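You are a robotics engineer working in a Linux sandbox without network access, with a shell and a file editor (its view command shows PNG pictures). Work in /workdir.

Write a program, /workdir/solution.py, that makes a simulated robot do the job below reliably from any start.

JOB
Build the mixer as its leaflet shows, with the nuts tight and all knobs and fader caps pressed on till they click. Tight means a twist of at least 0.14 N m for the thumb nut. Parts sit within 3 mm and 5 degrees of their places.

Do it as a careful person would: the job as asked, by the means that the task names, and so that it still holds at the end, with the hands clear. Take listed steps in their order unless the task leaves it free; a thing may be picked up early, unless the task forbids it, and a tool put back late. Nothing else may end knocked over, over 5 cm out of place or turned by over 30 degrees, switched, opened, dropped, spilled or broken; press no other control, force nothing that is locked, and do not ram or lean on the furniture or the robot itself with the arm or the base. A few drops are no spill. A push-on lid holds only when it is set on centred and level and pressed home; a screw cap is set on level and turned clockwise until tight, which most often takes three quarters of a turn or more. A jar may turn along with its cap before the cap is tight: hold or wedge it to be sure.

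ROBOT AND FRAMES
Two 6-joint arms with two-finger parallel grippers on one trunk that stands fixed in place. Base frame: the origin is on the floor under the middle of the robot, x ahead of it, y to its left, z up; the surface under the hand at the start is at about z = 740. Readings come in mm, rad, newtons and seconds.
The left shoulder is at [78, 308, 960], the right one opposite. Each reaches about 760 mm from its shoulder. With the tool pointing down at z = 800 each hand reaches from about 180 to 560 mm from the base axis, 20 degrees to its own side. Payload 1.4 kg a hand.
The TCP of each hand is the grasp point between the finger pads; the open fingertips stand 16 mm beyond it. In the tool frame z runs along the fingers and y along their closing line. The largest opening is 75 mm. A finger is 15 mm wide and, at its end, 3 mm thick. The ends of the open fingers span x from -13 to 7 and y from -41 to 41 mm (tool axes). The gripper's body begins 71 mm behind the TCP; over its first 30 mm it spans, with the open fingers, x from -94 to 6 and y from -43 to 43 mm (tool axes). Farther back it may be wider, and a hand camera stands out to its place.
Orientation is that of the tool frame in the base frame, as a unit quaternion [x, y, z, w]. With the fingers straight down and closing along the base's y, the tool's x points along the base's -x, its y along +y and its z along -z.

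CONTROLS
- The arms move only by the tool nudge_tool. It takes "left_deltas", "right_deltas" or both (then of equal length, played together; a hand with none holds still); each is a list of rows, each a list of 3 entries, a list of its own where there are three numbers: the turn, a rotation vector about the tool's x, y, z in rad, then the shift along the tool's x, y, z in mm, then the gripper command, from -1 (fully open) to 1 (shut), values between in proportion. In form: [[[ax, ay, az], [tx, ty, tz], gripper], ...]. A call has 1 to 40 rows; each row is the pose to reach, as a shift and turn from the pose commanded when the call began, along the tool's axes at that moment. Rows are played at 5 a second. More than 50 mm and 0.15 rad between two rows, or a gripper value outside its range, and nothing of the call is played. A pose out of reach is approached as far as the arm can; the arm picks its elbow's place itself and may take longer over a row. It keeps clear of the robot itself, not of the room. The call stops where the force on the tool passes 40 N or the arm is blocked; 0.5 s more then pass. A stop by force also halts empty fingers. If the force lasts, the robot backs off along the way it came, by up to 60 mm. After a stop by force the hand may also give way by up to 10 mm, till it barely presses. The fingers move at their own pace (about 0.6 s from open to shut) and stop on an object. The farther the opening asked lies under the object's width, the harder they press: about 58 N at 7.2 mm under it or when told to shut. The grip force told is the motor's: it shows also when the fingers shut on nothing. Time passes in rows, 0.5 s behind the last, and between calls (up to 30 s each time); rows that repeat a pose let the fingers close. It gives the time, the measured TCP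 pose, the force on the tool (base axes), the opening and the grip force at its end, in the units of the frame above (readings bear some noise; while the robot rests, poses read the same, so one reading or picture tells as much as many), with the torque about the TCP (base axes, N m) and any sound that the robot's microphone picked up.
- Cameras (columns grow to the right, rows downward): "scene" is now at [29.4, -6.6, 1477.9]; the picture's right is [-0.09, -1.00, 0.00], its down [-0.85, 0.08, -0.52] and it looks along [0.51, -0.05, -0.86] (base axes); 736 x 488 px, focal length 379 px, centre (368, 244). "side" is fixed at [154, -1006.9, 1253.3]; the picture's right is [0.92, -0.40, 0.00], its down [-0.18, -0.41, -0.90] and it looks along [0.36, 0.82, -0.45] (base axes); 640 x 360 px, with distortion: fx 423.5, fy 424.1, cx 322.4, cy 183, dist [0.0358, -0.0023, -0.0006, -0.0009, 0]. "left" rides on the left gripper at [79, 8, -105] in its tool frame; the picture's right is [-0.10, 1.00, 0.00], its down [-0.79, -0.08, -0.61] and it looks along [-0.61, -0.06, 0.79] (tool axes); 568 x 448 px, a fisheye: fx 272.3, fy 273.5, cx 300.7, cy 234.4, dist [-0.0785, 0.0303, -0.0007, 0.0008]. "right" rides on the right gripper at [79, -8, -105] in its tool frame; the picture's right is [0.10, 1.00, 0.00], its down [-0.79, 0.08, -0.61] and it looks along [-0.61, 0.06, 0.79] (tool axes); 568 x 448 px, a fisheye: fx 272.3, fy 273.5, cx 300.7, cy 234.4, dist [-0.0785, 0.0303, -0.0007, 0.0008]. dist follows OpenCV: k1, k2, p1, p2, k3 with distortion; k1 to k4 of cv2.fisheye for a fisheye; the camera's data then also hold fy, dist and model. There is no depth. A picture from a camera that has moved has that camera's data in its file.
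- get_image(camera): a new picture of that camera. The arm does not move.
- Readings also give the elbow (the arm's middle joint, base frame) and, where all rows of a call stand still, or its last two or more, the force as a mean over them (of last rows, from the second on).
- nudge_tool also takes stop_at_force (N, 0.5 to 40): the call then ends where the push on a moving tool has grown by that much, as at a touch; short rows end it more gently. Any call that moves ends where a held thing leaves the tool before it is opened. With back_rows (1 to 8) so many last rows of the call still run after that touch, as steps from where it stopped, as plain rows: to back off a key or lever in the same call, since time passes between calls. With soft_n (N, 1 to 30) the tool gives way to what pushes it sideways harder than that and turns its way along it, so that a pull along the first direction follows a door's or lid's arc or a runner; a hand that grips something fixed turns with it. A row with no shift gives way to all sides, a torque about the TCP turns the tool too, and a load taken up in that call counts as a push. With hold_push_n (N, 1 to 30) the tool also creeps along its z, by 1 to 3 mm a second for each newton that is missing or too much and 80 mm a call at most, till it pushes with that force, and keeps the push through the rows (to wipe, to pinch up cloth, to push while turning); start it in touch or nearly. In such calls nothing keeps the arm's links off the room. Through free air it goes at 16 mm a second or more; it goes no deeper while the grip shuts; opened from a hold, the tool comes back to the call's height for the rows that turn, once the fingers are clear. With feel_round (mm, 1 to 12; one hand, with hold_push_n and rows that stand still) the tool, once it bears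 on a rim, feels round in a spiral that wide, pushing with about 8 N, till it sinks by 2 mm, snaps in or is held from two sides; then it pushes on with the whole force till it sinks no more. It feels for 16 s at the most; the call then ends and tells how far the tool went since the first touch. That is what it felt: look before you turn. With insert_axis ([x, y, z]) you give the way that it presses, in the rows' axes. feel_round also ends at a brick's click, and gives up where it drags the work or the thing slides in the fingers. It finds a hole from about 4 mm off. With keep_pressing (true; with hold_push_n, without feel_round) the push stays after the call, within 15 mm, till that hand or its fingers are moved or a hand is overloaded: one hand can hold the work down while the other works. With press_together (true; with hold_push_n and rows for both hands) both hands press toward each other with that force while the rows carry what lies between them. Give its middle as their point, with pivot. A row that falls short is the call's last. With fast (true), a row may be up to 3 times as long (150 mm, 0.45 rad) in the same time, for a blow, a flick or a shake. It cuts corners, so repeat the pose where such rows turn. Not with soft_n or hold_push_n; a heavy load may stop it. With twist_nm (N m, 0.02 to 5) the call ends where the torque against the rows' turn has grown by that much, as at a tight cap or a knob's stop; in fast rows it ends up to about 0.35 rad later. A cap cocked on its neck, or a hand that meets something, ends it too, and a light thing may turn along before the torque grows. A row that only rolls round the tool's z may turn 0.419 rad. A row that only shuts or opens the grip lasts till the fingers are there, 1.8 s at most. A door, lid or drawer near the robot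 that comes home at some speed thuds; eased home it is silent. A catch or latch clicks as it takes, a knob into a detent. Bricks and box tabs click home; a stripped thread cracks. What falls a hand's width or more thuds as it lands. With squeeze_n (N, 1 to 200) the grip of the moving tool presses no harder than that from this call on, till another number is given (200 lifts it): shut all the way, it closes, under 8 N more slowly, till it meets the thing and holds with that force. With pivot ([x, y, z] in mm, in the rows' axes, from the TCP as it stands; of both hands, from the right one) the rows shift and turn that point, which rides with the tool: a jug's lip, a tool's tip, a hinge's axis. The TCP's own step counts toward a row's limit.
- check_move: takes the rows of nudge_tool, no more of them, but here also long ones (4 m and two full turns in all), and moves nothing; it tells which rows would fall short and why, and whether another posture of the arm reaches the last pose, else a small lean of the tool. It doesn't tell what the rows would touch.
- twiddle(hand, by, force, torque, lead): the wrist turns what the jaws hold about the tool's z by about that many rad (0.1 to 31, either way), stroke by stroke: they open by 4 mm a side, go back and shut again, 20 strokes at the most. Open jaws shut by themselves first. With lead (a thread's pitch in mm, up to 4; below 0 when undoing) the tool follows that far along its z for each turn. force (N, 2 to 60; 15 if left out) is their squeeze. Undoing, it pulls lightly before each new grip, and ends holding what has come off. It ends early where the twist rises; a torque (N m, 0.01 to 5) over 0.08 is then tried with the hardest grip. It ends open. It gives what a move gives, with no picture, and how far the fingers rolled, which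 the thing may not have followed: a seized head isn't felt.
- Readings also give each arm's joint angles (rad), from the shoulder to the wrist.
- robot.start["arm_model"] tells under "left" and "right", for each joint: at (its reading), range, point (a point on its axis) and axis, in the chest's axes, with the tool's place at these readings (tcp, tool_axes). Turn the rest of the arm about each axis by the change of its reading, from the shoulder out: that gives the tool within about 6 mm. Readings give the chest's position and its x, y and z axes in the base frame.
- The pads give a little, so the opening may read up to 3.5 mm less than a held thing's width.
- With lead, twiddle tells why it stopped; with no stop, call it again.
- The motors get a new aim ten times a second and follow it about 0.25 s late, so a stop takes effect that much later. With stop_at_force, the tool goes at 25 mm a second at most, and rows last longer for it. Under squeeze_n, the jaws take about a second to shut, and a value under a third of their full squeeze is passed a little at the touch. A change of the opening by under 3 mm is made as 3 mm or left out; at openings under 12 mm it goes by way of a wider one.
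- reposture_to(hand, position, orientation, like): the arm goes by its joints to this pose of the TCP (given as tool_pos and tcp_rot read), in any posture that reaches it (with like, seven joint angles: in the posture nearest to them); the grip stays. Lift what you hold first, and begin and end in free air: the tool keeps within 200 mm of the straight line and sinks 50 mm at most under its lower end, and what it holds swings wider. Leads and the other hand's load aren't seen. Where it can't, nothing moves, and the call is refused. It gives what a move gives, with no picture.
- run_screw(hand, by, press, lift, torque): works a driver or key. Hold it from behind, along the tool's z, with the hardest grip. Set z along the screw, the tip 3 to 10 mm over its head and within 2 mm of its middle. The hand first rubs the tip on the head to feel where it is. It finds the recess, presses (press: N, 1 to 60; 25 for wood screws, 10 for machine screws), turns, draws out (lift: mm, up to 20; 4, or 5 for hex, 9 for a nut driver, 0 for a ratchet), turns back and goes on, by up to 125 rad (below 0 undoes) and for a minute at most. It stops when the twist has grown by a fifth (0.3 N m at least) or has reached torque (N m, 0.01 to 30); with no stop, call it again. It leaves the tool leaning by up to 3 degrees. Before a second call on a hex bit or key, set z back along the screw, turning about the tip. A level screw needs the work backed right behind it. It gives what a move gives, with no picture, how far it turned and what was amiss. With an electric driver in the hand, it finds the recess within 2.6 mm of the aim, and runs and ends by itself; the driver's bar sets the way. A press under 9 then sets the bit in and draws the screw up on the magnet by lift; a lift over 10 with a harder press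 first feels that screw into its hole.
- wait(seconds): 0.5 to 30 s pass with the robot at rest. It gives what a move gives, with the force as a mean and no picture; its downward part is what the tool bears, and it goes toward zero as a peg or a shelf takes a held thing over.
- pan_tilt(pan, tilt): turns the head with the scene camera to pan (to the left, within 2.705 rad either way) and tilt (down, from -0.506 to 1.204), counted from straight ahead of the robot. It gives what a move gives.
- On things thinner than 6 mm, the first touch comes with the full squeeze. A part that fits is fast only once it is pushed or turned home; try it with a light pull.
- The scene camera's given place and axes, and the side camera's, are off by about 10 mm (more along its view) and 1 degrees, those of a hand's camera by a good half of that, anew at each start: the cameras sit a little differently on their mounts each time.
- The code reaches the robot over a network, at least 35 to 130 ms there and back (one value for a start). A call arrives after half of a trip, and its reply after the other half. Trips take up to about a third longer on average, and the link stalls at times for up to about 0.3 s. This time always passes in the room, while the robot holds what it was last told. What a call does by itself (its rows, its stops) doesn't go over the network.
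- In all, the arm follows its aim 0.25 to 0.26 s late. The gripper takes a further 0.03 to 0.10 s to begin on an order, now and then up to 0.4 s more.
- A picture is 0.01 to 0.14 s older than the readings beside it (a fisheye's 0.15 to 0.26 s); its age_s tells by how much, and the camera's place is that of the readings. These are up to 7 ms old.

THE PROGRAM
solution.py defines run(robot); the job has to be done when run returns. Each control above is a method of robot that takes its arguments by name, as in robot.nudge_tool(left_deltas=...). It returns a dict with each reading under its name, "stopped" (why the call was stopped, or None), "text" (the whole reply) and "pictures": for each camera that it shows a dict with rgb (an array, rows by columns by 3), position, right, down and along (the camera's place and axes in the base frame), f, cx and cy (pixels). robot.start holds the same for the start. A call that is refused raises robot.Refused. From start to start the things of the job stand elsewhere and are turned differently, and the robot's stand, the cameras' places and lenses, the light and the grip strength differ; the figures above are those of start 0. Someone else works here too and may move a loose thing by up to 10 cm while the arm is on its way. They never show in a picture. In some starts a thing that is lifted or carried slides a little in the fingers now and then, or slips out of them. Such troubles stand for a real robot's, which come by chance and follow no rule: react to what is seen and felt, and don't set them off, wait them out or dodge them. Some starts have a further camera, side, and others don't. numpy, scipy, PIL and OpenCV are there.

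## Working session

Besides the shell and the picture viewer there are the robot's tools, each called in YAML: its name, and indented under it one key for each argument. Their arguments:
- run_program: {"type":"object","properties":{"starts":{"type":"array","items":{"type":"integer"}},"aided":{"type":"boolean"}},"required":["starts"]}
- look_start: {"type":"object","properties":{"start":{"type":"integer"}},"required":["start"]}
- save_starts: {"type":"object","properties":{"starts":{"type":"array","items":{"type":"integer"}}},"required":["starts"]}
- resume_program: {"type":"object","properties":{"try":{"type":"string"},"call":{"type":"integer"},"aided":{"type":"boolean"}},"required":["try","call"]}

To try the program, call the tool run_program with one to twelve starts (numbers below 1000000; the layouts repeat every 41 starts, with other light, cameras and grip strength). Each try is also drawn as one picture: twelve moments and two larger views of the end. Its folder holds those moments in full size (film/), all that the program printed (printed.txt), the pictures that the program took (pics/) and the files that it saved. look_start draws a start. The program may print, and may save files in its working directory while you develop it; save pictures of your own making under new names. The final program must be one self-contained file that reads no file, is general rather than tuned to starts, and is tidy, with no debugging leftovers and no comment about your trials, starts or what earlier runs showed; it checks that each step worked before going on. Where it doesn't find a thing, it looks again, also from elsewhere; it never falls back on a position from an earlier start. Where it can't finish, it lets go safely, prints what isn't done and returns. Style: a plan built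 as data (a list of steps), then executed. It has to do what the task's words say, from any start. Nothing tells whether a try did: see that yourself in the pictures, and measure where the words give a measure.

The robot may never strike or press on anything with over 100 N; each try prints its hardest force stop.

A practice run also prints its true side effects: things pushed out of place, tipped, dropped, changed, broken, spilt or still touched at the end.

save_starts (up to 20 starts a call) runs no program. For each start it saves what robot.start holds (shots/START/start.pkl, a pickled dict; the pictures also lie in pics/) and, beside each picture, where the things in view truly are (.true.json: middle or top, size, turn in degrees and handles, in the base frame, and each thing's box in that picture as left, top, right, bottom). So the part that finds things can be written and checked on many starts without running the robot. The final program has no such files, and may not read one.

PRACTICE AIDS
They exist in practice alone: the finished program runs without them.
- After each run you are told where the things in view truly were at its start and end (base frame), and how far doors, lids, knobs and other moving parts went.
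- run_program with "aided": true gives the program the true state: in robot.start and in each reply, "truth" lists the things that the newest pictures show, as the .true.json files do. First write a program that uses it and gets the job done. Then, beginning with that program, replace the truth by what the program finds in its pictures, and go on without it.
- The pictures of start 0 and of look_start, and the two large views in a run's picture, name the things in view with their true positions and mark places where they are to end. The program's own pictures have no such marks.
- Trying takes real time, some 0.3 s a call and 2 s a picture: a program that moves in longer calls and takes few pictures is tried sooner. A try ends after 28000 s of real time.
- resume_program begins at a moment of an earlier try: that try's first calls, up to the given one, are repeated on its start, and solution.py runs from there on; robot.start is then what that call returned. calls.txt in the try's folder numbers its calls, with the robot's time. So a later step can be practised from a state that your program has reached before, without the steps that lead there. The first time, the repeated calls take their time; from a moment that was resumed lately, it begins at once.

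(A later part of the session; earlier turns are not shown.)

View /workdir/runs/079_start114/film.png

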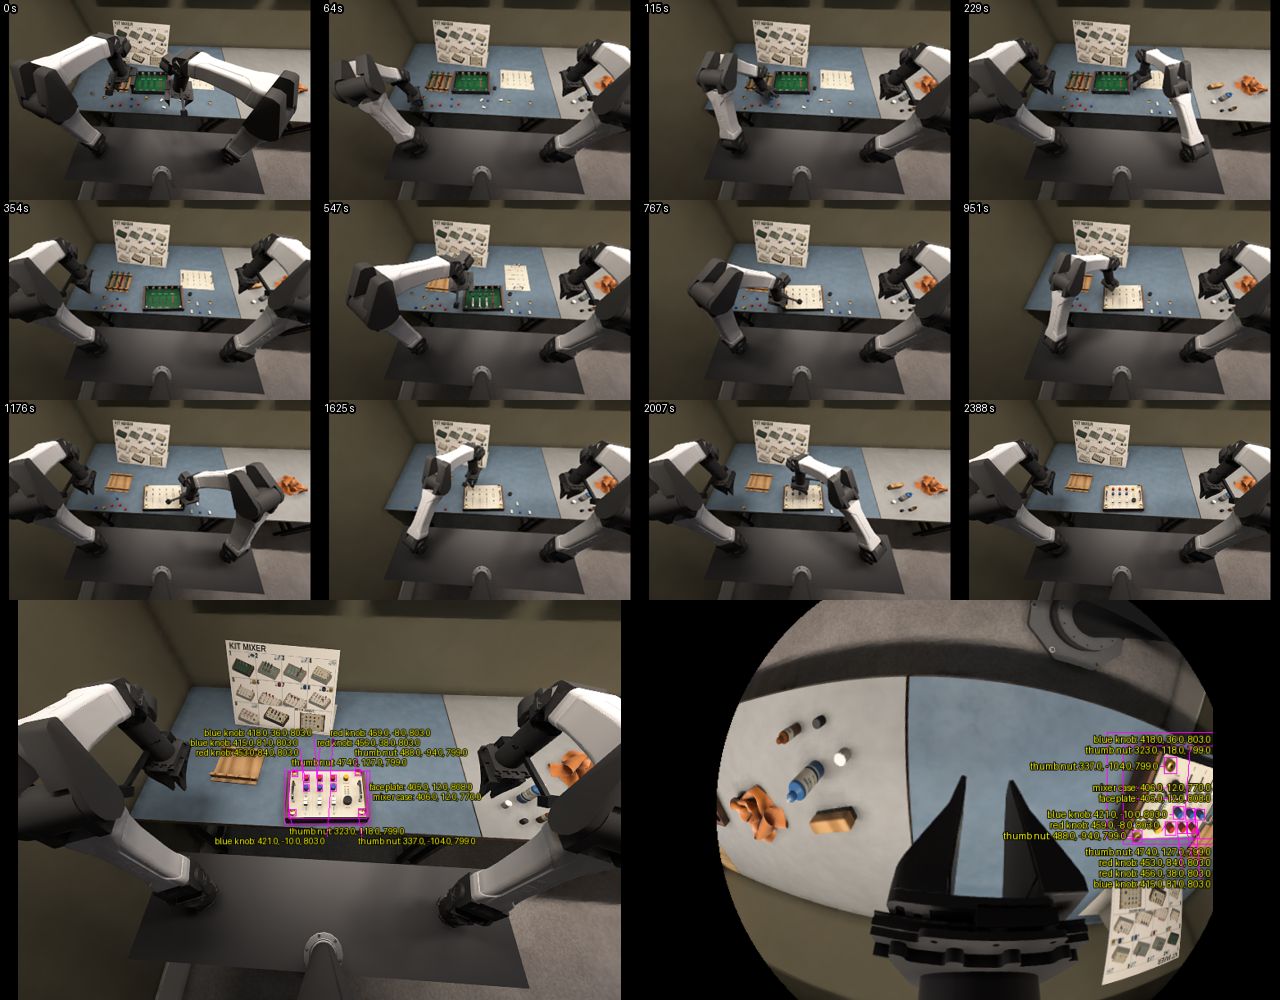

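```bash
cd /workdir && sed -n 18,162p src/a_geometry.py; sed -n 1,62p src/d_rig.py; grep -n -i "truth\|open(\|pickle\|print(\|import \|start [0-9]\|trial run\|debug\|todo" solution.py | cut -c1-140
```

```text
TABLE = 740.0
UP = np.array([0.0, 0.0, 1.0])
DEG = np.pi / 180


class Trouble(Exception):
    """A step did not work."""


# ---------------------------------------------------------------- geometry

def pose(turn=np.eye(3), place=(0, 0, 0)):
    T = np.eye(4)
    T[:3, :3], T[:3, 3] = turn, place
    return T


def shift(x=0.0, y=0.0, z=0.0):
    return pose(place=(x, y, z))


def rotation(vector):
    return Rotation.from_rotvec(vector).as_matrix()


def rotation_vector(R):
    return Rotation.from_matrix(R[..., :3, :3]).as_rotvec()


def about_z(angle):
    c, s = np.cos(angle), np.sin(angle)
    return np.array([[c, -s, 0], [s, c, 0], [0, 0, 1.0]])


def on_table(x, y, yaw=0.0):
    return pose(about_z(yaw), (x, y, TABLE))


def yaw_of(T):
    return np.arctan2(T[1, 0] - T[0, 1], T[0, 0] + T[1, 1])


def lean_of(T):
    return np.arccos(np.clip(T[2, 2], -1, 1))


def levelled(T):
    return pose(about_z(yaw_of(T)), T[:3, 3])


def wrap(angle, period=2 * np.pi):
    return (angle + period / 2) % period - period / 2


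def apply(T, points):
    return np.asarray(points, float) @ T[:3, :3].T + T[:3, 3]


def twist(x):
    return pose(rotation(x[:3]), x[3:])


def twists(xs):
    poses = np.zeros(xs.shape[:-1] + (4, 4))
    poses[..., :3, :3] = rotation(xs.reshape(-1, 6)[:, :3]).reshape(*xs.shape[:-1], 3, 3)
    poses[..., :3, 3], poses[..., 3, 3] = xs[..., 3:], 1
    return poses


def untwist(T):
    return np.r_[rotation_vector(T), T[:3, 3]]


def gap_between(A, B):
    """The turn and shift, along the base's axes, that take pose A to pose B."""
    return np.r_[rotation_vector(B[:3, :3] @ A[:3, :3].T), B[:3, 3] - A[:3, 3]]


def moved(T, gap):
    return pose(rotation(gap[:3]) @ T[:3, :3], T[:3, 3] + gap[3:])


def hand_pose(place, yaw, tilt):
    """Fingers down, leaning by tilt so that they point towards yaw, and closing level across it."""
    return pose(about_z(yaw) @ rotation([0, -tilt, 0]) @ np.diag([-1.0, 1, -1]), place)


def backed(T, distance):
    """A tool pose drawn back as steeply upwards as its fingers can leave what lies between them."""
    way = UP - T[2, 1] * T[:3, 1]
    return shift(*(distance * way / norm(way))) @ T


# ---------------------------------------------------------------- kinematics

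ARM_BASE = np.array([60.0, 300.0, 960.0])
SHOULDER_AHEAD, UPPER_ARM, FOREARM, FOREARM_BEND, WRIST_LINK = 20.0, 264.0, 252.25, 0.2402, 74.0
TCP_FROM_WRIST = np.array([44.0, 0.0, 166.3])
JOINT_LOW = np.array([-2.4, -1.4, 0.75, -1.44, 0.2, -1.93])
JOINT_HIGH = np.array([2.4, 1.9, 2.8, 1.44, 2.94, 1.93])


def forward(q, side):
    """The tool pose at joint angles q and its Jacobian (turn, shift). side: 1 left, -1 right."""
    across = np.array([-np.sin(q[0]), np.cos(q[0]), 0])
    out = np.cross(across, UP)
    pitches = np.cumsum(q[1:4]) - [0, FOREARM_BEND, 0]
    links = np.outer(np.sin(pitches), out) + np.outer(np.cos(pitches), UP)
    base = ARM_BASE * [1, side, 1]
    points = np.cumsum([base, SHOULDER_AHEAD * out, *(links * [[UPPER_ARM], [FOREARM], [WRIST_LINK]]), 0 * UP], 0)
    hinge = np.cross(across, links[2])
    z = np.cos(q[4]) * across + np.sin(q[4]) * links[2]
    x = np.cos(q[5]) * hinge + np.sin(q[5]) * np.cross(z, hinge)
    R = np.c_[x, np.cross(z, x), z]
    tcp = points[-1] + R @ TCP_FROM_WRIST
    axes = np.array([UP, across, across, across, hinge, z])
    return pose(R, tcp), np.vstack([axes.T, np.cross(axes, tcp - points).T])


def backward(T, side):
    """Joint angles for one tool pose or many; out of reach the elbow's angle falls below its bend."""
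    x, z = T[..., :3, 0], T[..., :3, 2]
    wrist = T[..., :3, 3] - T[..., :3, :3] @ TCP_FROM_WRIST - ARM_BASE * [1, side, 1]
    swing = np.arctan2(wrist[..., 1], wrist[..., 0])
    c, s = np.cos(swing), np.sin(swing)
    pitch = np.arctan2(z[..., 0] * c + z[..., 1] * s, z[..., 2]) % (2 * np.pi)
    hinge = np.stack([np.cos(pitch) * c, np.cos(pitch) * s, -np.sin(pitch)], -1)
    roll = np.arctan2((x * np.cross(z, hinge)).sum(-1), (x * hinge).sum(-1))
    out = norm(wrist[..., :2], axis=-1) - SHOULDER_AHEAD - WRIST_LINK * np.sin(pitch)
    up = wrist[..., 2] - WRIST_LINK * np.cos(pitch)
    cosine = (out ** 2 + up ** 2 - UPPER_ARM ** 2 - FOREARM ** 2) / (2 * UPPER_ARM * FOREARM)
    bend = np.arccos(np.clip(cosine, -1, 1))
    shoulder = np.arctan2(out, up) - np.arctan2(FOREARM * np.sin(bend), UPPER_ARM + FOREARM * np.cos(bend))
    elbow = bend + FOREARM_BEND
    return np.stack([swing, shoulder, elbow - np.maximum(cosine - 1, 0), pitch - shoulder - elbow,
                     np.arccos(np.clip(z[..., 1] * c - z[..., 0] * s, -1, 1)), roll], -1)


def ease(T, side):
    """How far (rad) the joints stay inside their comfortable ranges at a tool pose; below 0 outside."""
    q = backward(np.asarray(T), side)
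    return np.minimum(q - JOINT_LOW, JOINT_HIGH - q).min(-1)


# ---------------------------------------------------------------- the robot

LOOSE = (0.2, 0.2, 0.2, 50, 50, 50)
FULL_OPENING = 75.0
CRUISE = 130.0  # the height over the table at which the TCP clears everything of the kit
STRAIGHTEST_ELBOW = 0.52  # told to go straighter, the elbow may snap through
TRIM_LIMIT = np.array([0.1, 0.1, 0.1, 15, 15, 15])
BACKDROP = ([box((-5e3, 5e3), (-5e3, 5e3), (900, 910), (120, 125, 130), (120, 125, 130), tracked=False)], np.eye(4))


class Calibration:
    """A Kalman filter for the errors of both arms' readings and the places of the large things."""

    ARM_SPREAD = np.array([0.03, 0.03, 0.04, 0.06, 0.04, 0.05, 0.002, 0.006, 0.012, 0.012, 0.004, 0.008])
    NOISE = np.diag([0.004, 0.004, 0.003, 1.2, 1.2, 1.0]) ** 2
    THINGS = ("case", "rack", "plate")

    def __init__(self):
        self.state = np.zeros(2 * len(self.ARM_SPREAD) + 3 * len(self.THINGS))
        self.covariance = np.diag(np.r_[self.ARM_SPREAD, self.ARM_SPREAD, np.ones(3 * len(self.THINGS))] ** 2)
        for side in SIGNS:  # the fingertips are only some millimetres from where they are read
            self.update(self.effects(hand_pose((420, 200 * side, 850), 0, 0), side)[3:], np.zeros(3), 25 * np.eye(3))

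    def update(self, H, surprise, noise):
        S = H @ self.covariance @ H.T + noise
        if surprise @ np.linalg.solve(S, surprise) > 60:
            return False
        gain = self.covariance @ H.T @ inv(S)
        self.state += gain @ surprise
        self.covariance -= gain @ S @ gain.T
        return True

    def slot(self, thing):
        first = 2 * len(self.ARM_SPREAD) + 3 * self.THINGS.index(thing)
        return slice(first, first + 3)

    def place(self, thing):
        return on_table(*self.state[self.slot(thing)])

    def put(self, thing, T, spread=30.0):
        slot = self.slot(thing)
        self.state[slot] = *T[:2, 3], yaw_of(T)
        self.covariance[slot], self.covariance[:, slot] = 0, 0
        self.covariance[slot, slot] = np.diag([spread, spread, spread / 200]) ** 2

    def loosen(self, thing, spread):
        slot = self.slot(thing)
        self.covariance[slot, slot] += np.diag([spread, spread, spread / 150]) ** 2

    def effects(self, reading, side):
        """How joint offsets, sag under the arm's weight and a leaning base would move the tool."""
        q = backward(reading, side)
        J = forward(q, side)[1]
        lever = -(J[5] + np.cross(J[:3].T, reading[:3, :3] @ [-35, 0, -100])[:, 2]) / 100
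        lever[1:3] += np.array([5.8 * np.sin(q[1]), 0]) + 1.8 * np.sin(q[1] + q[2] - FOREARM_BEND)
        arm = reading[:3, 3] - ARM_BASE * [1, side, 1]
        H, first = np.zeros((6, len(self.state))), len(self.ARM_SPREAD) * (side < 0)
        H[:, first:first + len(self.ARM_SPREAD)] = np.c_[J, (J * lever)[:, 1:5],
                                                         np.vstack([np.eye(3), np.cross(np.eye(3), arm).T])[:, :2]]
        return H

    def true_pose(self, reading, side):
7:import collections
8:import copy
9:import functools
10:import itertools
12:import cv2
13:import numpy as np
14:from numpy.linalg import inv, norm
15:from scipy.optimize import linprog
16:from scipy.sparse.csgraph import dijkstra
17:from scipy.spatial.transform import Rotation
2689:            print(f"{title}: {trouble}")
2699:            print("Not done:", ", ".join(title for title, *_ in plan[done:]))
2701:    print("The mixer is built.")
```

```bash
cd /workdir; cmp solution.py mixer.py && echo same; cmp solution.py good_v2.py && echo same2; wc solution.py; ls
```

```text
same
same2
  2701  17692 144938 solution.py
__pycache__
cal.pkl
cl.sh
crop.py
drop1.py
dv.py
e.py
e1.py
ed.py
ev.py
exp1.py
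fin.py
first.py
full.py
good_v1.py
good_v2.py
gs.pkl
gs2.pkl
hist.py
hx.py
ids.sh
kin.py
legs.sh
lg.py
lib.py
lie.pkl
mdl.py
mixer.py
mk.sh
mont.py
nh.pkl
nutviews.pkl
o.sh
ob.py
pics
poses.pkl
poses2.pkl
runs
shots
show.py
sm.py
solution.py
src
src_before_tidy
start0
strays.pkl
sv.py
t1.py
t10.py
t100.py
t101.py
t102.py
t103.py
t104.py
t105.py
t106.py
t107.py
t108.py
t109.py
t11.py
t110.py
t111.py
t112.py
t12.py
t13.py
t14.py
t15.py
t16.py
t17.py
t18.py
t19.py
t2.py
t20.py
t21.py
t22.py
t23.py
t24.py
t25.py
t26.py
t27.py
t28.py
t29.py
t3.py
t30.py
t31.py
t32.py
t33.py
t34.py
t35.py
t36.py
t37.py
t38.py
t39.py
t4.py
t40.py
t41.py
t42.py
t43.py
t44.py
t45.py
t46.py
t47.py
t48.py
t49.py
t4b.py
t4c.py
t5.py
t50.py
t51.py
t52.py
t53.py
t54.py
t55.py
t56.py
t57.py
t58.py
t59.py
t6.py
t60.py
t61.py
t62.py
t63.py
t64.py
t65.py
t66.py
t67.py
t68.py
t69.py
t7.py
t70.py
t71.py
t72.py
t73.py
t74.py
t75.py
t76.py
t77.py
t78.py
t79.py
t8.py
t80.py
t81.py
t82.py
t83.py
t84.py
t85.py
t86.py
t87.py
t88.py
t9.py
t90.py
t91.py
t92.py
t93.py
t94.py
t95.py
t96.py
t97.py
t98.py
t99.py
thr.pkl
tidy1.py
top1.py
touches.pkl
trk.py
truth.py
v
wrapl.py
yb.pkl
```

run_program:
  starts: [33,34,35,36,37]

```text
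start 33: the program ran to its end; ended at 2810 s after 1506 calls; force stops 0; side effects: none; picture: runs/080_start33/film.png
truly, at the start (base frame, mm): mixer case middle [565.0, 93.0, 770.0], turned -79.0 degrees; channel card middle [598.0, 425.0, 776.0], turned -94.0 degrees; channel card middle [588.0, 294.0, 776.0], turned -94.0 degrees; channel card middle [594.0, 381.0, 776.0], turned -94.0 degrees; main card middle [591.0, 337.0, 776.0], turned -94.0 degrees; faceplate middle [593.0, -216.0, 758.0], turned -90.0 degrees; thumb nut middle [339.0, 396.0, 746.0], turned 59.0 degrees; thumb nut middle [335.0, 292.0, 746.0], turned -44.0 degrees; thumb nut middle [381.0, 197.0, 746.0], turned 7.0 degrees; thumb nut middle [359.0, -256.0, 746.0], turned -89.0 degrees; red knob middle [410.0, 327.0, 749.0], turned 80.0 degrees; red knob middle [391.0, 432.0, 749.0], turned 104.0 degrees; red knob middle [360.0, 10.0, 749.0], turned -104.0 degrees; blue knob middle [388.0, 138.0, 749.0], turned -148.0 degrees; blue knob middle [367.0, -53.0, 749.0], turned -140.0 degrees; blue knob middle [476.0, 480.0, 749.0], turned -121.0 degrees
truly, at the end (base frame, mm): mixer case middle [413.0, 74.0, 770.0], turned -88.0 degrees; channel card middle [411.0, 143.0, 778.0], turned -88.0 degrees; channel card middle [414.0, 51.0, 778.0], turned -88.0 degrees; channel card middle [412.0, 97.0, 778.0], turned -88.0 degrees; main card middle [415.0, 5.0, 778.0], turned -88.0 degrees; faceplate middle [413.0, 74.0, 808.0], turned -88.0 degrees; thumb nut middle [485.0, 187.0, 799.0], turned -6.0 degrees; thumb nut middle [333.0, 182.0, 799.0], turned -34.0 degrees; thumb nut middle [493.0, -35.0, 799.0], turned 46.0 degrees; thumb nut middle [341.0, -40.0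, 799.0], turned -19.0 degrees; red knob middle [463.0, 145.0, 803.0], turned 52.0 degrees; red knob middle [464.0, 99.0, 803.0], turned 61.0 degrees; red knob middle [466.0, 52.0, 803.0], turned -86.0 degrees; blue knob middle [425.0, 143.0, 803.0], turned -146.0 degrees; blue knob middle [428.0, 51.0, 803.0], turned -48.0 degrees; blue knob middle [426.0, 97.0, 803.0], turned -178.0 degrees
case in front of the robot: the cap part is not where it was
thumb nut 4: the left hand met something
fader cap 2: the left arm was stopped on its way
fader cap 2: the left arm was stopped on its way
fader cap 2: the left arm was stopped on its way
fader cap 2: the left arm was stopped on its way
fader cap 2: the left arm was stopped on its way
fader cap 2: the left arm was stopped on its way
fader cap 2: the left arm was stopped on its way
fader cap 2: the left arm was stopped on its way
fader cap 2: the left arm was stopped on its way
fader cap 2: the left arm was stopped on its way
fader cap 2: the left arm was stopped on its way
The mixer is built.

start 34: the program ran to its end; ended at 2830 s after 1447 calls; force stops 0; side effects: none; picture: runs/080_start34/film.png
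truly, at the start (base frame, mm): mixer case middle [575.0, 105.0, 770.0], turned -91.0 degrees; channel card middle [559.0, 427.0, 776.0], turned -87.0 degrees; channel card middle [566.0, 295.0, 776.0], turned -87.0 degrees; channel card middle [561.0, 383.0, 776.0], turned -87.0 degrees; main card middle [563.0, 339.0, 776.0], turned -87.0 degrees; faceplate middle [620.0, -271.0, 758.0], turned -7.0 degrees; thumb nut middle [590.0, 530.0, 746.0], turned -4.0 degrees; thumb nut middle [422.0, 464.0, 746.0], turned -114.0 degrees; thumb nut middle [445.0, -297.0, 746.0], turned 99.0 degrees; thumb nut middle [449.0, 207.0, 746.0], turned 52.0 degrees; red knob middle [414.0, 328.0, 749.0], turned 55.0 degrees; red knob middle [322.0, 46.0, 749.0], turned 164.0 degrees; red knob middle [448.0, 76.0, 749.0], turned -146.0 degrees; blue knob middle [402.0, 243.0, 749.0], turned -32.0 degrees; blue knob middle [390.0, 0.0, 749.0], turned 66.0 degrees; blue knob middle [329.0, 241.0, 749.0], turned -76.0 degrees
truly, at the end (base frame, mm): mixer case middle [409.0, 2.0, 770.0], turned -88.0 degrees; channel card middle [406.0, 70.0, 778.0], turned -88.0 degrees; channel card middle [410.0, -21.0, 778.0], turned -88.0 degrees; channel card middle [408.0, 25.0, 778.0], turned -88.0 degrees; main card middle [412.0, -67.0, 778.0], turned -88.0 degrees; faceplate middle [408.0, 2.0, 808.0], turned -88.0 degrees; thumb nut middle [489.0, -106.0, 799.0], turned -75.0 degrees; thumb nut middle [481.0, 116.0, 799.0], turned 176.0 degrees; thumb nut middle [337.0, -112.0, 799.0], turned 85.0 degrees; thumb nut middle [329.0, 110.0, 799.0], turned -26.0 degrees; red knob middle [458.0, 72.0, 803.0], turned 29.0 degrees; red knob middle [462.0, -19.0, 803.0], turned 65.0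 degrees; red knob middle [460.0, 27.0, 803.0], turned 147.0 degrees; blue knob middle [422.0, 25.0, 803.0], turned -44.0 degrees; blue knob middle [424.0, -20.0, 803.0], turned 9.0 degrees; blue knob middle [420.0, 71.0, 803.0], turned -87.0 degrees
case in front of the robot: the fingers missed the red
red gain knob 1: the left arm was stopped on its way
fader cap 2: the right arm does not reach
fader cap 2: the left arm does not reach
fader cap 2: the left arm does not reach
fader cap 2: the left arm does not reach
fader cap 3: the right arm does not reach
The mixer is built.

start 35: the program ran to its end; ended at 2170 s after 1168 calls; force stops 0; side effects: none; picture: runs/080_start35/film.png
truly, at the start (base frame, mm): mixer case middle [619.0, -25.0, 770.0], turned -95.0 degrees; channel card middle [621.0, 303.0, 776.0], turned -89.0 degrees; channel card middle [622.0, 171.0, 776.0], turned -89.0 degrees; channel card middle [621.0, 259.0, 776.0], turned -89.0 degrees; main card middle [622.0, 215.0, 776.0], turned -89.0 degrees; faceplate middle [630.0, -337.0, 758.0], turned 83.0 degrees; thumb nut middle [497.0, 278.0, 746.0], turned -129.0 degrees; thumb nut middle [383.0, 343.0, 746.0], turned -128.0 degrees; thumb nut middle [402.0, -172.0, 746.0], turned -13.0 degrees; thumb nut middle [431.0, -227.0, 746.0], turned 6.0 degrees; red knob middle [443.0, -123.0, 749.0], turned -112.0 degrees; red knob middle [408.0, 132.0, 749.0], turned -71.0 degrees; red knob middle [458.0, -412.0, 749.0], turned -98.0 degrees; blue knob middle [468.0, -41.0, 749.0], turned 49.0 degrees; blue knob middle [426.0, -358.0, 749.0], turned -3.0 degrees; blue knob middle [487.0, 137.0, 749.0], turned -1.0 degrees
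truly, at the end (base frame, mm): mixer case middle [442.0, -16.0, 770.0], turned -90.0 degrees; channel card middle [442.0, 53.0, 778.0], turned -90.0 degrees; channel card middle [442.0, -38.0, 778.0], turned -90.0 degrees; channel card middle [442.0, 7.0, 778.0], turned -90.0 degrees; main card middle [442.0, -85.0, 778.0], turned -90.0 degrees; faceplate middle [441.0, -16.0, 808.0], turned -90.0 degrees; thumb nut middle [366.0, 95.0, 799.0], turned -122.0 degrees; thumb nut middle [518.0, 95.0, 799.0], turned 162.0 degrees; thumb nut middle [518.0, -127.0, 799.0], turned 18.0 degrees; thumb nut middle [366.0, -127.0, 799.0], turned -61.0 degrees; red knob middle [494.0, 7.0, 803.0], turned 6.0 degrees; red knob middle [494.0, 53.0, 803.0], turned 20.0 degrees; red knob middle [494.0, -39.0, 803.0], turned 36.0 degrees; blue knob middle [456.0, 7.0, 803.0], turned 63.0 degrees; blue knob middle [456.0, -39.0, 803.0], turned 86.0 degrees; blue knob middle [456.0, 53.0, 803.0], turned 28.0 degrees
The mixer is built.

start 36: the program ran to its end; ended at 2310 s after 1203 calls; force stops 0; side effects: none; picture: runs/080_start36/film.png
truly, at the start (base frame, mm): mixer case middle [571.0, 21.0, 770.0], turned -90.0 degrees; channel card middle [545.0, 336.0, 776.0], turned -90.0 degrees; channel card middle [545.0, 204.0, 776.0], turned -90.0 degrees; channel card middle [545.0, 292.0, 776.0], turned -90.0 degrees; main card middle [545.0, 248.0, 776.0], turned -90.0 degrees; faceplate middle [666.0, -379.0, 758.0], turned -66.0 degrees; thumb nut middle [360.0, 128.0, 746.0], turned 37.0 degrees; thumb nut middle [442.0, 52.0, 746.0], turned 37.0 degrees; thumb nut middle [611.0, -182.0, 746.0], turned 56.0 degrees; thumb nut middle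 [469.0, -365.0, 746.0], turned 71.0 degrees; red knob middle [345.0, -92.0, 749.0], turned -48.0 degrees; red knob middle [672.0, 424.0, 749.0], turned -54.0 degrees; red knob middle [369.0, -344.0, 749.0], turned -5.0 degrees; blue knob middle [425.0, 201.0, 749.0], turned 22.0 degrees; blue knob middle [396.0, -427.0, 749.0], turned -97.0 degrees; blue knob middle [724.0, 370.0, 749.0], turned 40.0 degrees
truly, at the end (base frame, mm): mixer case middle [415.0, 5.0, 770.0], turned -89.0 degrees; channel card middle [413.0, 74.0, 778.0], turned -89.0 degrees; channel card middle [415.0, -17.0, 778.0], turned -89.0 degrees; channel card middle [414.0, 28.0, 778.0], turned -89.0 degrees; main card middle [416.0, -64.0, 778.0], turned -89.0 degrees; faceplate middle [415.0, 6.0, 808.0], turned -89.0 degrees; thumb nut middle [337.0, 115.0, 799.0], turned 60.0 degrees; thumb nut middle [489.0, 118.0, 799.0], turned 72.0 degrees; thumb nut middle [493.0, -104.0, 799.0], turned 46.0 degrees; thumb nut middle [341.0, -107.0, 799.0], turned 167.0 degrees; red knob middle [465.0, 75.0, 803.0], turned -34.0 degrees; red knob middle [467.0, -16.0, 803.0], turned -39.0 degrees; red knob middle [466.0, 29.0, 803.0], turned -64.0 degrees; blue knob middle [427.0, 74.0, 803.0], turned 6.0 degrees; blue knob middle [428.0, 28.0, 803.0], turned 58.0 degrees; blue knob middle [429.0, -17.0, 803.0], turned -67.0 degrees
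blue tone knob 3: the blue part is not where it was
The mixer is built.

start 37: the program ran to its end; ended at 2092 s after 1083 calls; force stops 0; side effects: none; picture: runs/080_start37/film.png
truly, at the start (base frame, mm): mixer case middle [623.0, 75.0, 770.0], turned -92.0 degrees; channel card middle [574.0, 393.0, 776.0], turned -91.0 degrees; channel card middle [572.0, 261.0, 776.0], turned -91.0 degrees; channel card middle [573.0, 349.0, 776.0], turned -91.0 degrees; main card middle [573.0, 305.0, 776.0], turned -91.0 degrees; faceplate middle [615.0, -320.0, 758.0], turned -84.0 degrees; thumb nut middle [461.0, 78.0, 746.0], turned -36.0 degrees; thumb nut middle [436.0, 326.0, 746.0], turned 146.0 degrees; thumb nut middle [462.0, -223.0, 746.0], turned 64.0 degrees; thumb nut middle [368.0, -215.0, 746.0], turned -108.0 degrees; red knob middle [435.0, 377.0, 749.0], turned -40.0 degrees; red knob middle [388.0, 284.0, 749.0], turned 25.0 degrees; red knob middle [505.0, -98.0, 749.0], turned 124.0 degrees; blue knob middle [419.0, 96.0, 749.0], turned 64.0 degrees; blue knob middle [422.0, -390.0, 749.0], turned 16.0 degrees; blue knob middle [433.0, 27.0, 749.0], turned 113.0 degrees
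truly, at the end (base frame, mm): mixer case middle [438.0, 9.0, 770.0], turned -89.0 degrees; channel card middle [438.0, 78.0, 778.0], turned -89.0 degrees; channel card middle [439.0, -13.0, 778.0], turned -89.0 degrees; channel card middle [438.0, 32.0, 778.0], turned -89.0 degrees; main card middle [440.0, -60.0, 778.0], turned -89.0 degrees; faceplate middle [439.0, 10.0, 808.0], turned -89.0 degrees; thumb nut middle [361.0, 119.0, 799.0], turned -26.0 degrees; thumb nut middle [513.0, 122.0, 799.0], turned 143.0 degrees; thumb nut middle [516.0, -100.0, 799.0], turned 46.0 degrees; thumb nut middle [364.0, -103.0, 799.0], turned -7.0 degrees; red knob middle [490.0, 33.0, 803.0], turned 7.0 degrees; red knob middle [490.0, 79.0, 803.0], turned 57.0 degrees; red knob middle [491.0, -12.0, 803.0], turned 95.0 degrees; blue knob middle [452.0, 78.0, 803.0], turned 67.0 degrees; blue knob middle [453.0, -13.0, 803.0], turned -12.0 degrees; blue knob middle [452.0, 32.0, 803.0], turned 160.0 degrees
The mixer is built.
```

```bash
cd /workdir; cmp solution.py mixer.py && echo same; ls runs | tail -8; ls runs/080_start33; ls runs/080_start33/film; ls runs/080_start33/pics | tail -8; cat runs/080_start33/printed.txt
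```

```text
same
079_start112
079_start113
079_start114
080_start33
080_start34
080_start35
080_start36
080_start37
calls.txt
film
film.png
pics
printed.txt
solution.py
00_0s.png
01_62s.png
02_144s.png
03_249s.png
04_384s.png
05_752s.png
06_929s.png
07_1279s.png
08_1580s.png
09_1949s.png
10_2667s.png
11_2810s.png
986_right.json
986_right.png
989_left.json
989_left.png
996_left.json
996_left.png
999_left.json
999_left.png
case in front of the robot: the cap part is not where it was
thumb nut 4: the left hand met something
fader cap 2: the left arm was stopped on its way
fader cap 2: the left arm was stopped on its way
fader cap 2: the left arm was stopped on its way
fader cap 2: the left arm was stopped on its way
fader cap 2: the left arm was stopped on its way
fader cap 2: the left arm was stopped on its way
fader cap 2: the left arm was stopped on its way
fader cap 2: the left arm was stopped on its way
fader cap 2: the left arm was stopped on its way
fader cap 2: the left arm was stopped on its way
fader cap 2: the left arm was stopped on its way
The mixer is built.
```

View /workdir/runs/080_start33/film.png

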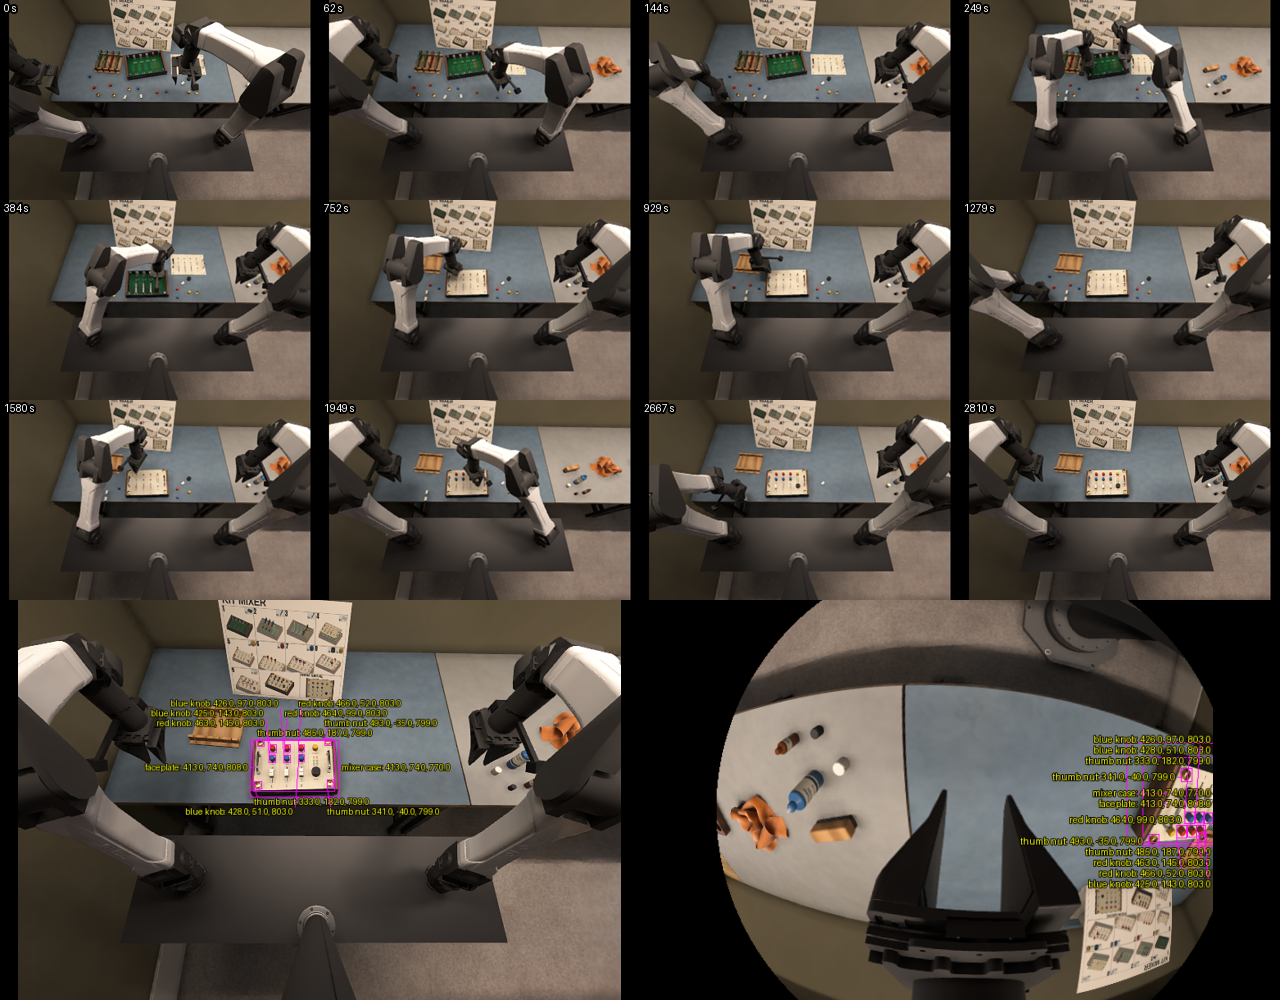

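```bash
cd /workdir; ls -la --time-style=full-iso runs/080_start3*/printed.txt runs/079_start114/printed.txt; head -c 1500 runs/080_start33/calls.txt; echo; grep -n -i -E "stop|block|short" runs/080_start33/calls.txt | head -40; grep -n "was stopped on its way" -B25 -A10 solution.py | head -120
```

```text
-rw-r--r-- 1 agent agent  21 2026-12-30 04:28:26.942512711 +0000 runs/079_start114/printed.txt
-rw-r--r-- 1 agent agent 661 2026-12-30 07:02:04.694718667 +0000 runs/080_start33/printed.txt
-rw-r--r-- 1 agent agent 335 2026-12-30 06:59:04.150000881 +0000 runs/080_start34/printed.txt
-rw-r--r-- 1 agent agent  20 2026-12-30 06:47:47.456626063 +0000 runs/080_start35/printed.txt
-rw-r--r-- 1 agent agent  72 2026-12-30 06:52:51.337719065 +0000 runs/080_start36/printed.txt
-rw-r--r-- 1 agent agent  20 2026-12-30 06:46:14.039266756 +0000 runs/080_start37/printed.txt
1 2.2 s nudge_tool
2 5.2 s nudge_tool
3 8.1 s nudge_tool
4 8.2 s get_image
5 8.3 s get_image
6 10.3 s nudge_tool
7 10.4 s get_image
8 10.5 s get_image
9 12.6 s nudge_tool
10 12.6 s get_image
11 12.8 s get_image
12 15.2 s nudge_tool
13 15.2 s get_image
14 15.4 s get_image
15 17.8 s nudge_tool
16 17.9 s get_image
17 18.0 s get_image
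18 20.1 s nudge_tool
19 20.1 s get_image
20 20.3 s get_image
21 22.3 s nudge_tool
22 22.4 s get_image
23 22.5 s get_image
24 25.2 s nudge_tool
25 44.2 s nudge_tool
26 44.3 s get_image
27 45.8 s nudge_tool
28 46.7 s nudge_tool
29 48.1 s nudge_tool
30 49.1 s nudge_tool
31 50.4 s nudge_tool
32 52.8 s nudge_tool
33 52.9 s get_image
34 54.9 s nudge_tool
35 55.9 s nudge_tool
36 57.4 s nudge_tool
37 58.6 s nudge_tool
38 59.9 s nudge_tool
39 62.0 s nudge_tool
40 64.9 s nudge_tool
41 64.9 s get_image
42 66.4 s nudge_tool
43 67.4 s nudge_tool
44 68.8 s nudge_tool
45 70.1 s nudge_tool
46 73.1 s nudge_tool
47 74.0 s nudge_tool
48 74.1 s get_image
49 76.3 s nudge_tool
50 77.2 s nudge_tool
51 78.8 s nudge_tool
52 80.1 s nudge_tool
53 81.4 s nudge_tool
54 83.6 s nudge_tool
55 86.6 s nudge_tool
56 89.8 s nudge_tool
57 89.8 s get_image
58 91.3 s nudge_tool
59 92.3 s nudge_tool
60 93.7 s nudge_tool
61 95.0 s nudge_tool
62 99.0 s nudge_tool
63 100.0 s nudge_tool
64 100.0 s get_image
65 102.1 s nudge_tool
66 103.6 s nudge_tool
67 105.0 s nudge_tool
68 106.1 s nudge_tool
69 108.2 s nudge_tool
70 111.1 s nudge_tool
71 111.1 s get_image
72 112.5 s nudge_tool
73 113.5 s nu
748-        return shift(y=self.side * min(self.room_aside(T) - 15, 0)) @ T
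749-
750-    def within_reach(self, T):
751-        """The pose T, drawn back towards the shoulder if the arm cannot take it with ease."""
752-        T = self.off_the_wall(T)
753-        inward = ARM_BASE[:2] * [1, self.side] - T[:2, 3]
754-        for back in range(0, 160, 2):
755-            nearer = shift(*(inward * back / norm(inward))) @ T
756-            if ease(nearer, self.side) > 0:
757-                return nearer
758-        raise Trouble(f"the {self.name} arm does not reach")
759-
760-    def raised(self, T, height=CRUISE):
761-        return self.within_reach(shift(z=max(0, TABLE + height - T[2, 3])) @ T)
762-
763-    def way_to(self, goal, height=CRUISE, step=35):
764-        """Up, across by even turns of the joints, and down."""
765-        start = self.pose if self.pose[2, 3] > TABLE + height else self.raised(self.pose, height)
766-        end = self.raised(goal, height)
767-        a, b = backward(start, self.side), backward(end, self.side)
768-        count = int(max(norm(gap_between(start, end)[3:]) / step, abs(b - a).max() / 0.12)) + 1
769-        return [self.off_the_wall(forward(a + (b - a) * k / count, self.side)[0]) for k in range(count + 1)] + [goal]
770-
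771-    def follow(self, way, width=None, **options):
772-        if self.move(*way, width=width, **options)["stopped"]:
773:            raise Trouble(f"the {self.name} arm was stopped on its way")
774-
775-    def travel(self, goal, width=None):
776-        self.follow(self.way_to(goal), width)
777-
778-    def lower(self, goal):
779-        """Goes the last bit of the way gently, and gives up if the hand meets something."""
780-        self.move(goal, step=6, stop_at_force=20)
781-        if norm(gap_between(self.pose, goal)[3:]) > 4.5:
782-            self.move(goal, step=3, stop_at_force=12)
783-            if norm(gap_between(self.pose, goal)[3:]) > 4.5:
```

```bash
cd /workdir; sed -n 600,860p solution.py
```

```text
class Calibration:
    """A Kalman filter for the errors of both arms' readings and the places of the large things."""

    ARM_SPREAD = np.array([0.03, 0.03, 0.04, 0.06, 0.04, 0.05, 0.002, 0.006, 0.012, 0.012, 0.004, 0.008])
    NOISE = np.diag([0.004, 0.004, 0.003, 1.2, 1.2, 1.0]) ** 2
    THINGS = ("case", "rack", "plate")

    def __init__(self):
        self.state = np.zeros(2 * len(self.ARM_SPREAD) + 3 * len(self.THINGS))
        self.covariance = np.diag(np.r_[self.ARM_SPREAD, self.ARM_SPREAD, np.ones(3 * len(self.THINGS))] ** 2)
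        for side in SIGNS:  # the fingertips are only some millimetres from where they are read
            self.update(self.effects(hand_pose((420, 200 * side, 850), 0, 0), side)[3:], np.zeros(3), 25 * np.eye(3))

    def update(self, H, surprise, noise):
        S = H @ self.covariance @ H.T + noise
        if surprise @ np.linalg.solve(S, surprise) > 60:
            return False
        gain = self.covariance @ H.T @ inv(S)
        self.state += gain @ surprise
        self.covariance -= gain @ S @ gain.T
        return True

    def slot(self, thing):
        first = 2 * len(self.ARM_SPREAD) + 3 * self.THINGS.index(thing)
        return slice(first, first + 3)

    def place(self, thing):
        return on_table(*self.state[self.slot(thing)])

    def put(self, thing, T, spread=30.0):
        slot = self.slot(thing)
        self.state[slot] = *T[:2, 3], yaw_of(T)
        self.covariance[slot], self.covariance[:, slot] = 0, 0
        self.covariance[slot, slot] = np.diag([spread, spread, spread / 200]) ** 2

    def loosen(self, thing, spread):
        slot = self.slot(thing)
        self.covariance[slot, slot] += np.diag([spread, spread, spread / 150]) ** 2

    def effects(self, reading, side):
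        """How joint offsets, sag under the arm's weight and a leaning base would move the tool."""
        q = backward(reading, side)
        J = forward(q, side)[1]
        lever = -(J[5] + np.cross(J[:3].T, reading[:3, :3] @ [-35, 0, -100])[:, 2]) / 100
        lever[1:3] += np.array([5.8 * np.sin(q[1]), 0]) + 1.8 * np.sin(q[1] + q[2] - FOREARM_BEND)
        arm = reading[:3, 3] - ARM_BASE * [1, side, 1]
        H, first = np.zeros((6, len(self.state))), len(self.ARM_SPREAD) * (side < 0)
        H[:, first:first + len(self.ARM_SPREAD)] = np.c_[J, (J * lever)[:, 1:5],
                                                         np.vstack([np.eye(3), np.cross(np.eye(3), arm).T])[:, :2]]
        return H

    def true_pose(self, reading, side):
        return moved(reading, self.effects(reading, side) @ self.state)

    def reading_for(self, T, side):
        reading = T
        for _ in range(4):
            reading = moved(T, -self.effects(reading, side) @ self.state)
        return reading

    def learn(self, thing, reading, side, thing_in_tool, height=0.0):
        """Takes in one sighting; says whether it agreed with what is known."""
        place, slot = self.place(thing) @ shift(z=height), self.slot(thing)
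        seen = place @ inv(thing_in_tool)
        surprise = gap_between(self.true_pose(reading, side), seen)
        H = self.effects(reading, side)
        H[3:5, slot][:, :2] = -np.eye(2)
        H[:, slot.stop - 1] = -np.r_[UP, np.cross(UP, seen[:3, 3] - place[:3, 3])]
        return self.update(H, surprise, self.NOISE)


class Load:
    """What a hand holds: its model, its pose in the tool's frame and the range of its width in the fingers."""

    def __init__(self, kind, solids, hold, least, most):
        self.kind, self.solids, self.pose, self.least, self.most = kind, solids, inv(hold), least, most


class Arm:
    """One arm with its gripper and camera. Its goals are true poses; `aim` is what it was last told."""

    def __init__(self, rig, name, side):
        self.rig, self.name, self.side = rig, name, side
        self.read(rig.robot.start)
        self.aim, self.width = self.reading, self.opening
        self.trim, self.table_tint, self.load = np.zeros(6), None, None
        self.table_side = np.inf  # how far out the table ends on this arm's side; a wall may stand there
        self.tool_in_camera = inv(Picture(rig.robot.start["pictures"][name]).pose) @ self.reading

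    def read(self, reply):
        turn, place = reply[self.name + "_tcp_rot"], reply[self.name + "_tool_pos"]
        self.reading = pose(Rotation.from_quat(turn).as_matrix(), place)
        self.opening = reply[self.name + "_opening"]
        self.force = np.array(reply[self.name + "_wrist_force"])

    @property
    def pose(self):
        return self.rig.calibration.true_pose(self.reading, self.side)

    @property
    def camera(self):
        return self.pose @ inv(self.tool_in_camera)

    def bearing(self, place):
        out = place - ARM_BASE[:2] * [1, self.side]
        return np.arctan2(out[1], out[0])

    def aim_for(self, goal):
        aim = moved(self.rig.calibration.reading_for(goal, self.side), self.trim)
        inward = ARM_BASE[:2] * [1, self.side] - aim[:2, 3]
        for _ in range(60):
            if backward(aim, self.side)[2] > STRAIGHTEST_ELBOW:
                break
            aim = shift(*inward / norm(inward)) @ aim
        return aim

    def move(self, *goals, **options):
        return self.rig.move({self: goals}, **options)

    def settle(self, goal, within=0.8, turn=0.5 * DEG, tries=5, known=False):
        """Goes to a goal and takes out what friction and sag leave over. known: it was told to go there."""
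        for k in range(tries):
            if (k or not known) and "blocked" in (self.move(goal)["stopped"] or ""):
                raise Trouble(f"the {self.name} arm is blocked")
            miss = gap_between(self.pose, goal)
            if norm(miss[3:]) < within and norm(miss[:3]) < turn:
                break
            if k < tries - 1:
                self.trim = np.clip(self.trim + 0.8 * miss, -TRIM_LIMIT, TRIM_LIMIT)

    def drop_to(self, goal):
        """Comes down to a goal from above, again and again until friction leaves the hand right there."""
        for _ in range(5):
            self.move(shift(z=8) @ goal, goal, step=4.1)
            miss = gap_between(self.pose, goal)
            self.trim = np.clip(self.trim + 0.8 * miss, -TRIM_LIMIT, TRIM_LIMIT)
            if norm(miss[3:5]) < 0.6 and abs(miss[5]) < 1.5:
                break

    def room_aside(self, poses):
        """How far the hand and the wrist's motor stay within the table's side, for one tool pose or many."""
        points = self.side * (HAND_CORNERS @ np.swapaxes(poses, -1, -2))[..., 1]
        wrist = poses[..., :2, 3] - poses[..., :2, :3] @ TCP_FROM_WRIST - ARM_BASE[:2] * [1, self.side]
        motor = ARM_BASE[1] + 35 + self.side * wrist[..., 1] * (1 + 70 / norm(wrist, axis=-1))
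        return self.table_side - np.maximum(points.max(-1), motor)

    def off_the_wall(self, T):
        return shift(y=self.side * min(self.room_aside(T) - 15, 0)) @ T

    def within_reach(self, T):
        """The pose T, drawn back towards the shoulder if the arm cannot take it with ease."""
        T = self.off_the_wall(T)
        inward = ARM_BASE[:2] * [1, self.side] - T[:2, 3]
        for back in range(0, 160, 2):
            nearer = shift(*(inward * back / norm(inward))) @ T
            if ease(nearer, self.side) > 0:
                return nearer
        raise Trouble(f"the {self.name} arm does not reach")

    def raised(self, T, height=CRUISE):
        return self.within_reach(shift(z=max(0, TABLE + height - T[2, 3])) @ T)

    def way_to(self, goal, height=CRUISE, step=35):
        """Up, across by even turns of the joints, and down."""
        start = self.pose if self.pose[2, 3] > TABLE + height else self.raised(self.pose, height)
        end = self.raised(goal, height)
        a, b = backward(start, self.side), backward(end, self.side)
        count = int(max(norm(gap_between(start, end)[3:]) / step, abs(b - a).max() / 0.12)) + 1
        return [self.off_the_wall(forward(a + (b - a) * k / count, self.side)[0]) for k in range(count + 1)] + [goal]

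    def follow(self, way, width=None, **options):
        if self.move(*way, width=width, **options)["stopped"]:
            raise Trouble(f"the {self.name} arm was stopped on its way")

    def travel(self, goal, width=None):
        self.follow(self.way_to(goal), width)

    def lower(self, goal):
        """Goes the last bit of the way gently, and gives up if the hand meets something."""
        self.move(goal, step=6, stop_at_force=20)
        if norm(gap_between(self.pose, goal)[3:]) > 4.5:
            self.move(goal, step=3, stop_at_force=12)
            if norm(gap_between(self.pose, goal)[3:]) > 4.5:
                raise Trouble(f"the {self.name} hand met something")
        self.settle(goal, 1.2, 1 * DEG, 2, known=True)

    def relax(self):
        """Takes the push off whatever the hand touches; the arm springs back by about 0.3 mm a newton."""
        for _ in range(3):
            self.move(shift(z=0.5 + 0.3 * max(self.force[2], 0)) @ self.pose, step=4, rest=2)
            if self.force[2] < 6:
                break

    def rise(self, height=CRUISE):
        clear = self.within_reach(backed(self.pose, 24))
        self.move(clear, self.raised(clear, height), step=20)

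    def grip(self, width, squeeze=200):
        return self.rig.play({self: [self.aim] * (7 if squeeze < 200 else 3)}, width, squeeze_n=squeeze)

    def picture(self):
        return self.rig.picture(self.name)

    def fingers(self):
        return finger_model(self.opening), self.tool_in_camera

    def carried(self):
        return [(self.load.solids, self.tool_in_camera @ self.load.pose)] if self.load else []

    def find_fingers(self, picture):
        """Learns from the fingers' outline how the camera really sits on the gripper."""
        fit = locate(picture, finger_model(self.opening), self.tool_in_camera, (0.008, 0.008, 0.008, 5, 5, 5),
                     [BACKDROP], slide=35, roll=0, zoom=0.12)
        if fit.quality > 0.7:
            self.tool_in_camera = fit.pose


class Rig:
    """The robot's controls, with both arms' readings kept up to date."""

    def __init__(self, robot):
        self.robot, self.calibration, self.clicks = robot, Calibration(), 0
        self.favourite_roll, self.setbacks = 0.0, (Trouble, ValueError, robot.Refused)
        self.left, self.right = self.arms = Arm(self, "left", 1), Arm(self, "right", -1)

    def other(self, arm):
        return self.left if arm is self.right else self.right

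    def call(self, control, **arguments):
        reply = getattr(self.robot, control)(**arguments)
        for arm in self.arms:
            arm.read(reply)
        self.clicks += any(sound in str(reply.get("heard")) for sound in ("snap", "click"))
        return reply

    def check_loads(self, reply):
        for arm in self.arms:
            if arm.load and (arm.opening < arm.load.least or "left the tool" in (reply["stopped"] or "")):
                lost, arm.load = arm.load, None
                raise Trouble(f"the {lost.kind} slipped out of the {arm.name} hand")

    def picture(self, camera):
        return Picture(self.robot.get_image(camera=camera)["pictures"][camera])

    def move(self, routes, width=None, step=40.0, turn=0.14, rest=1, **options):
        """Takes each arm through its goals on straight lines, together; the grip changes on the way."""
        aims = {arm: [arm.aim] + [arm.aim_for(goal) for goal in goals] for arm, goals in routes.items()}
        paths = {arm: [] for arm in routes}
        for leg in range(min(map(len, routes.values()))):
            gaps = {arm: gap_between(*aims[arm][leg:leg + 2]) for arm in routes}
            count = int(max(max(norm(gap[:3]) / turn, norm(gap[3:]) / step) for gap in gaps.values())) + 1
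            for arm, gap in gaps.items():
                paths[arm] += [moved(aims[arm][leg], gap * (k + 1) / count) for k in range(count)]
        return self.play({arm: path + [aims[arm][-1]] * rest for arm, path in paths.items()}, width, **options)

    def drag(self, routes):
        """Follows routes against friction, a stretch at a time; says whether the hands were stopped.

        A hand that sinks under its route is raised, or it would dig in. At the end the hands make up what they trail.
        """
```

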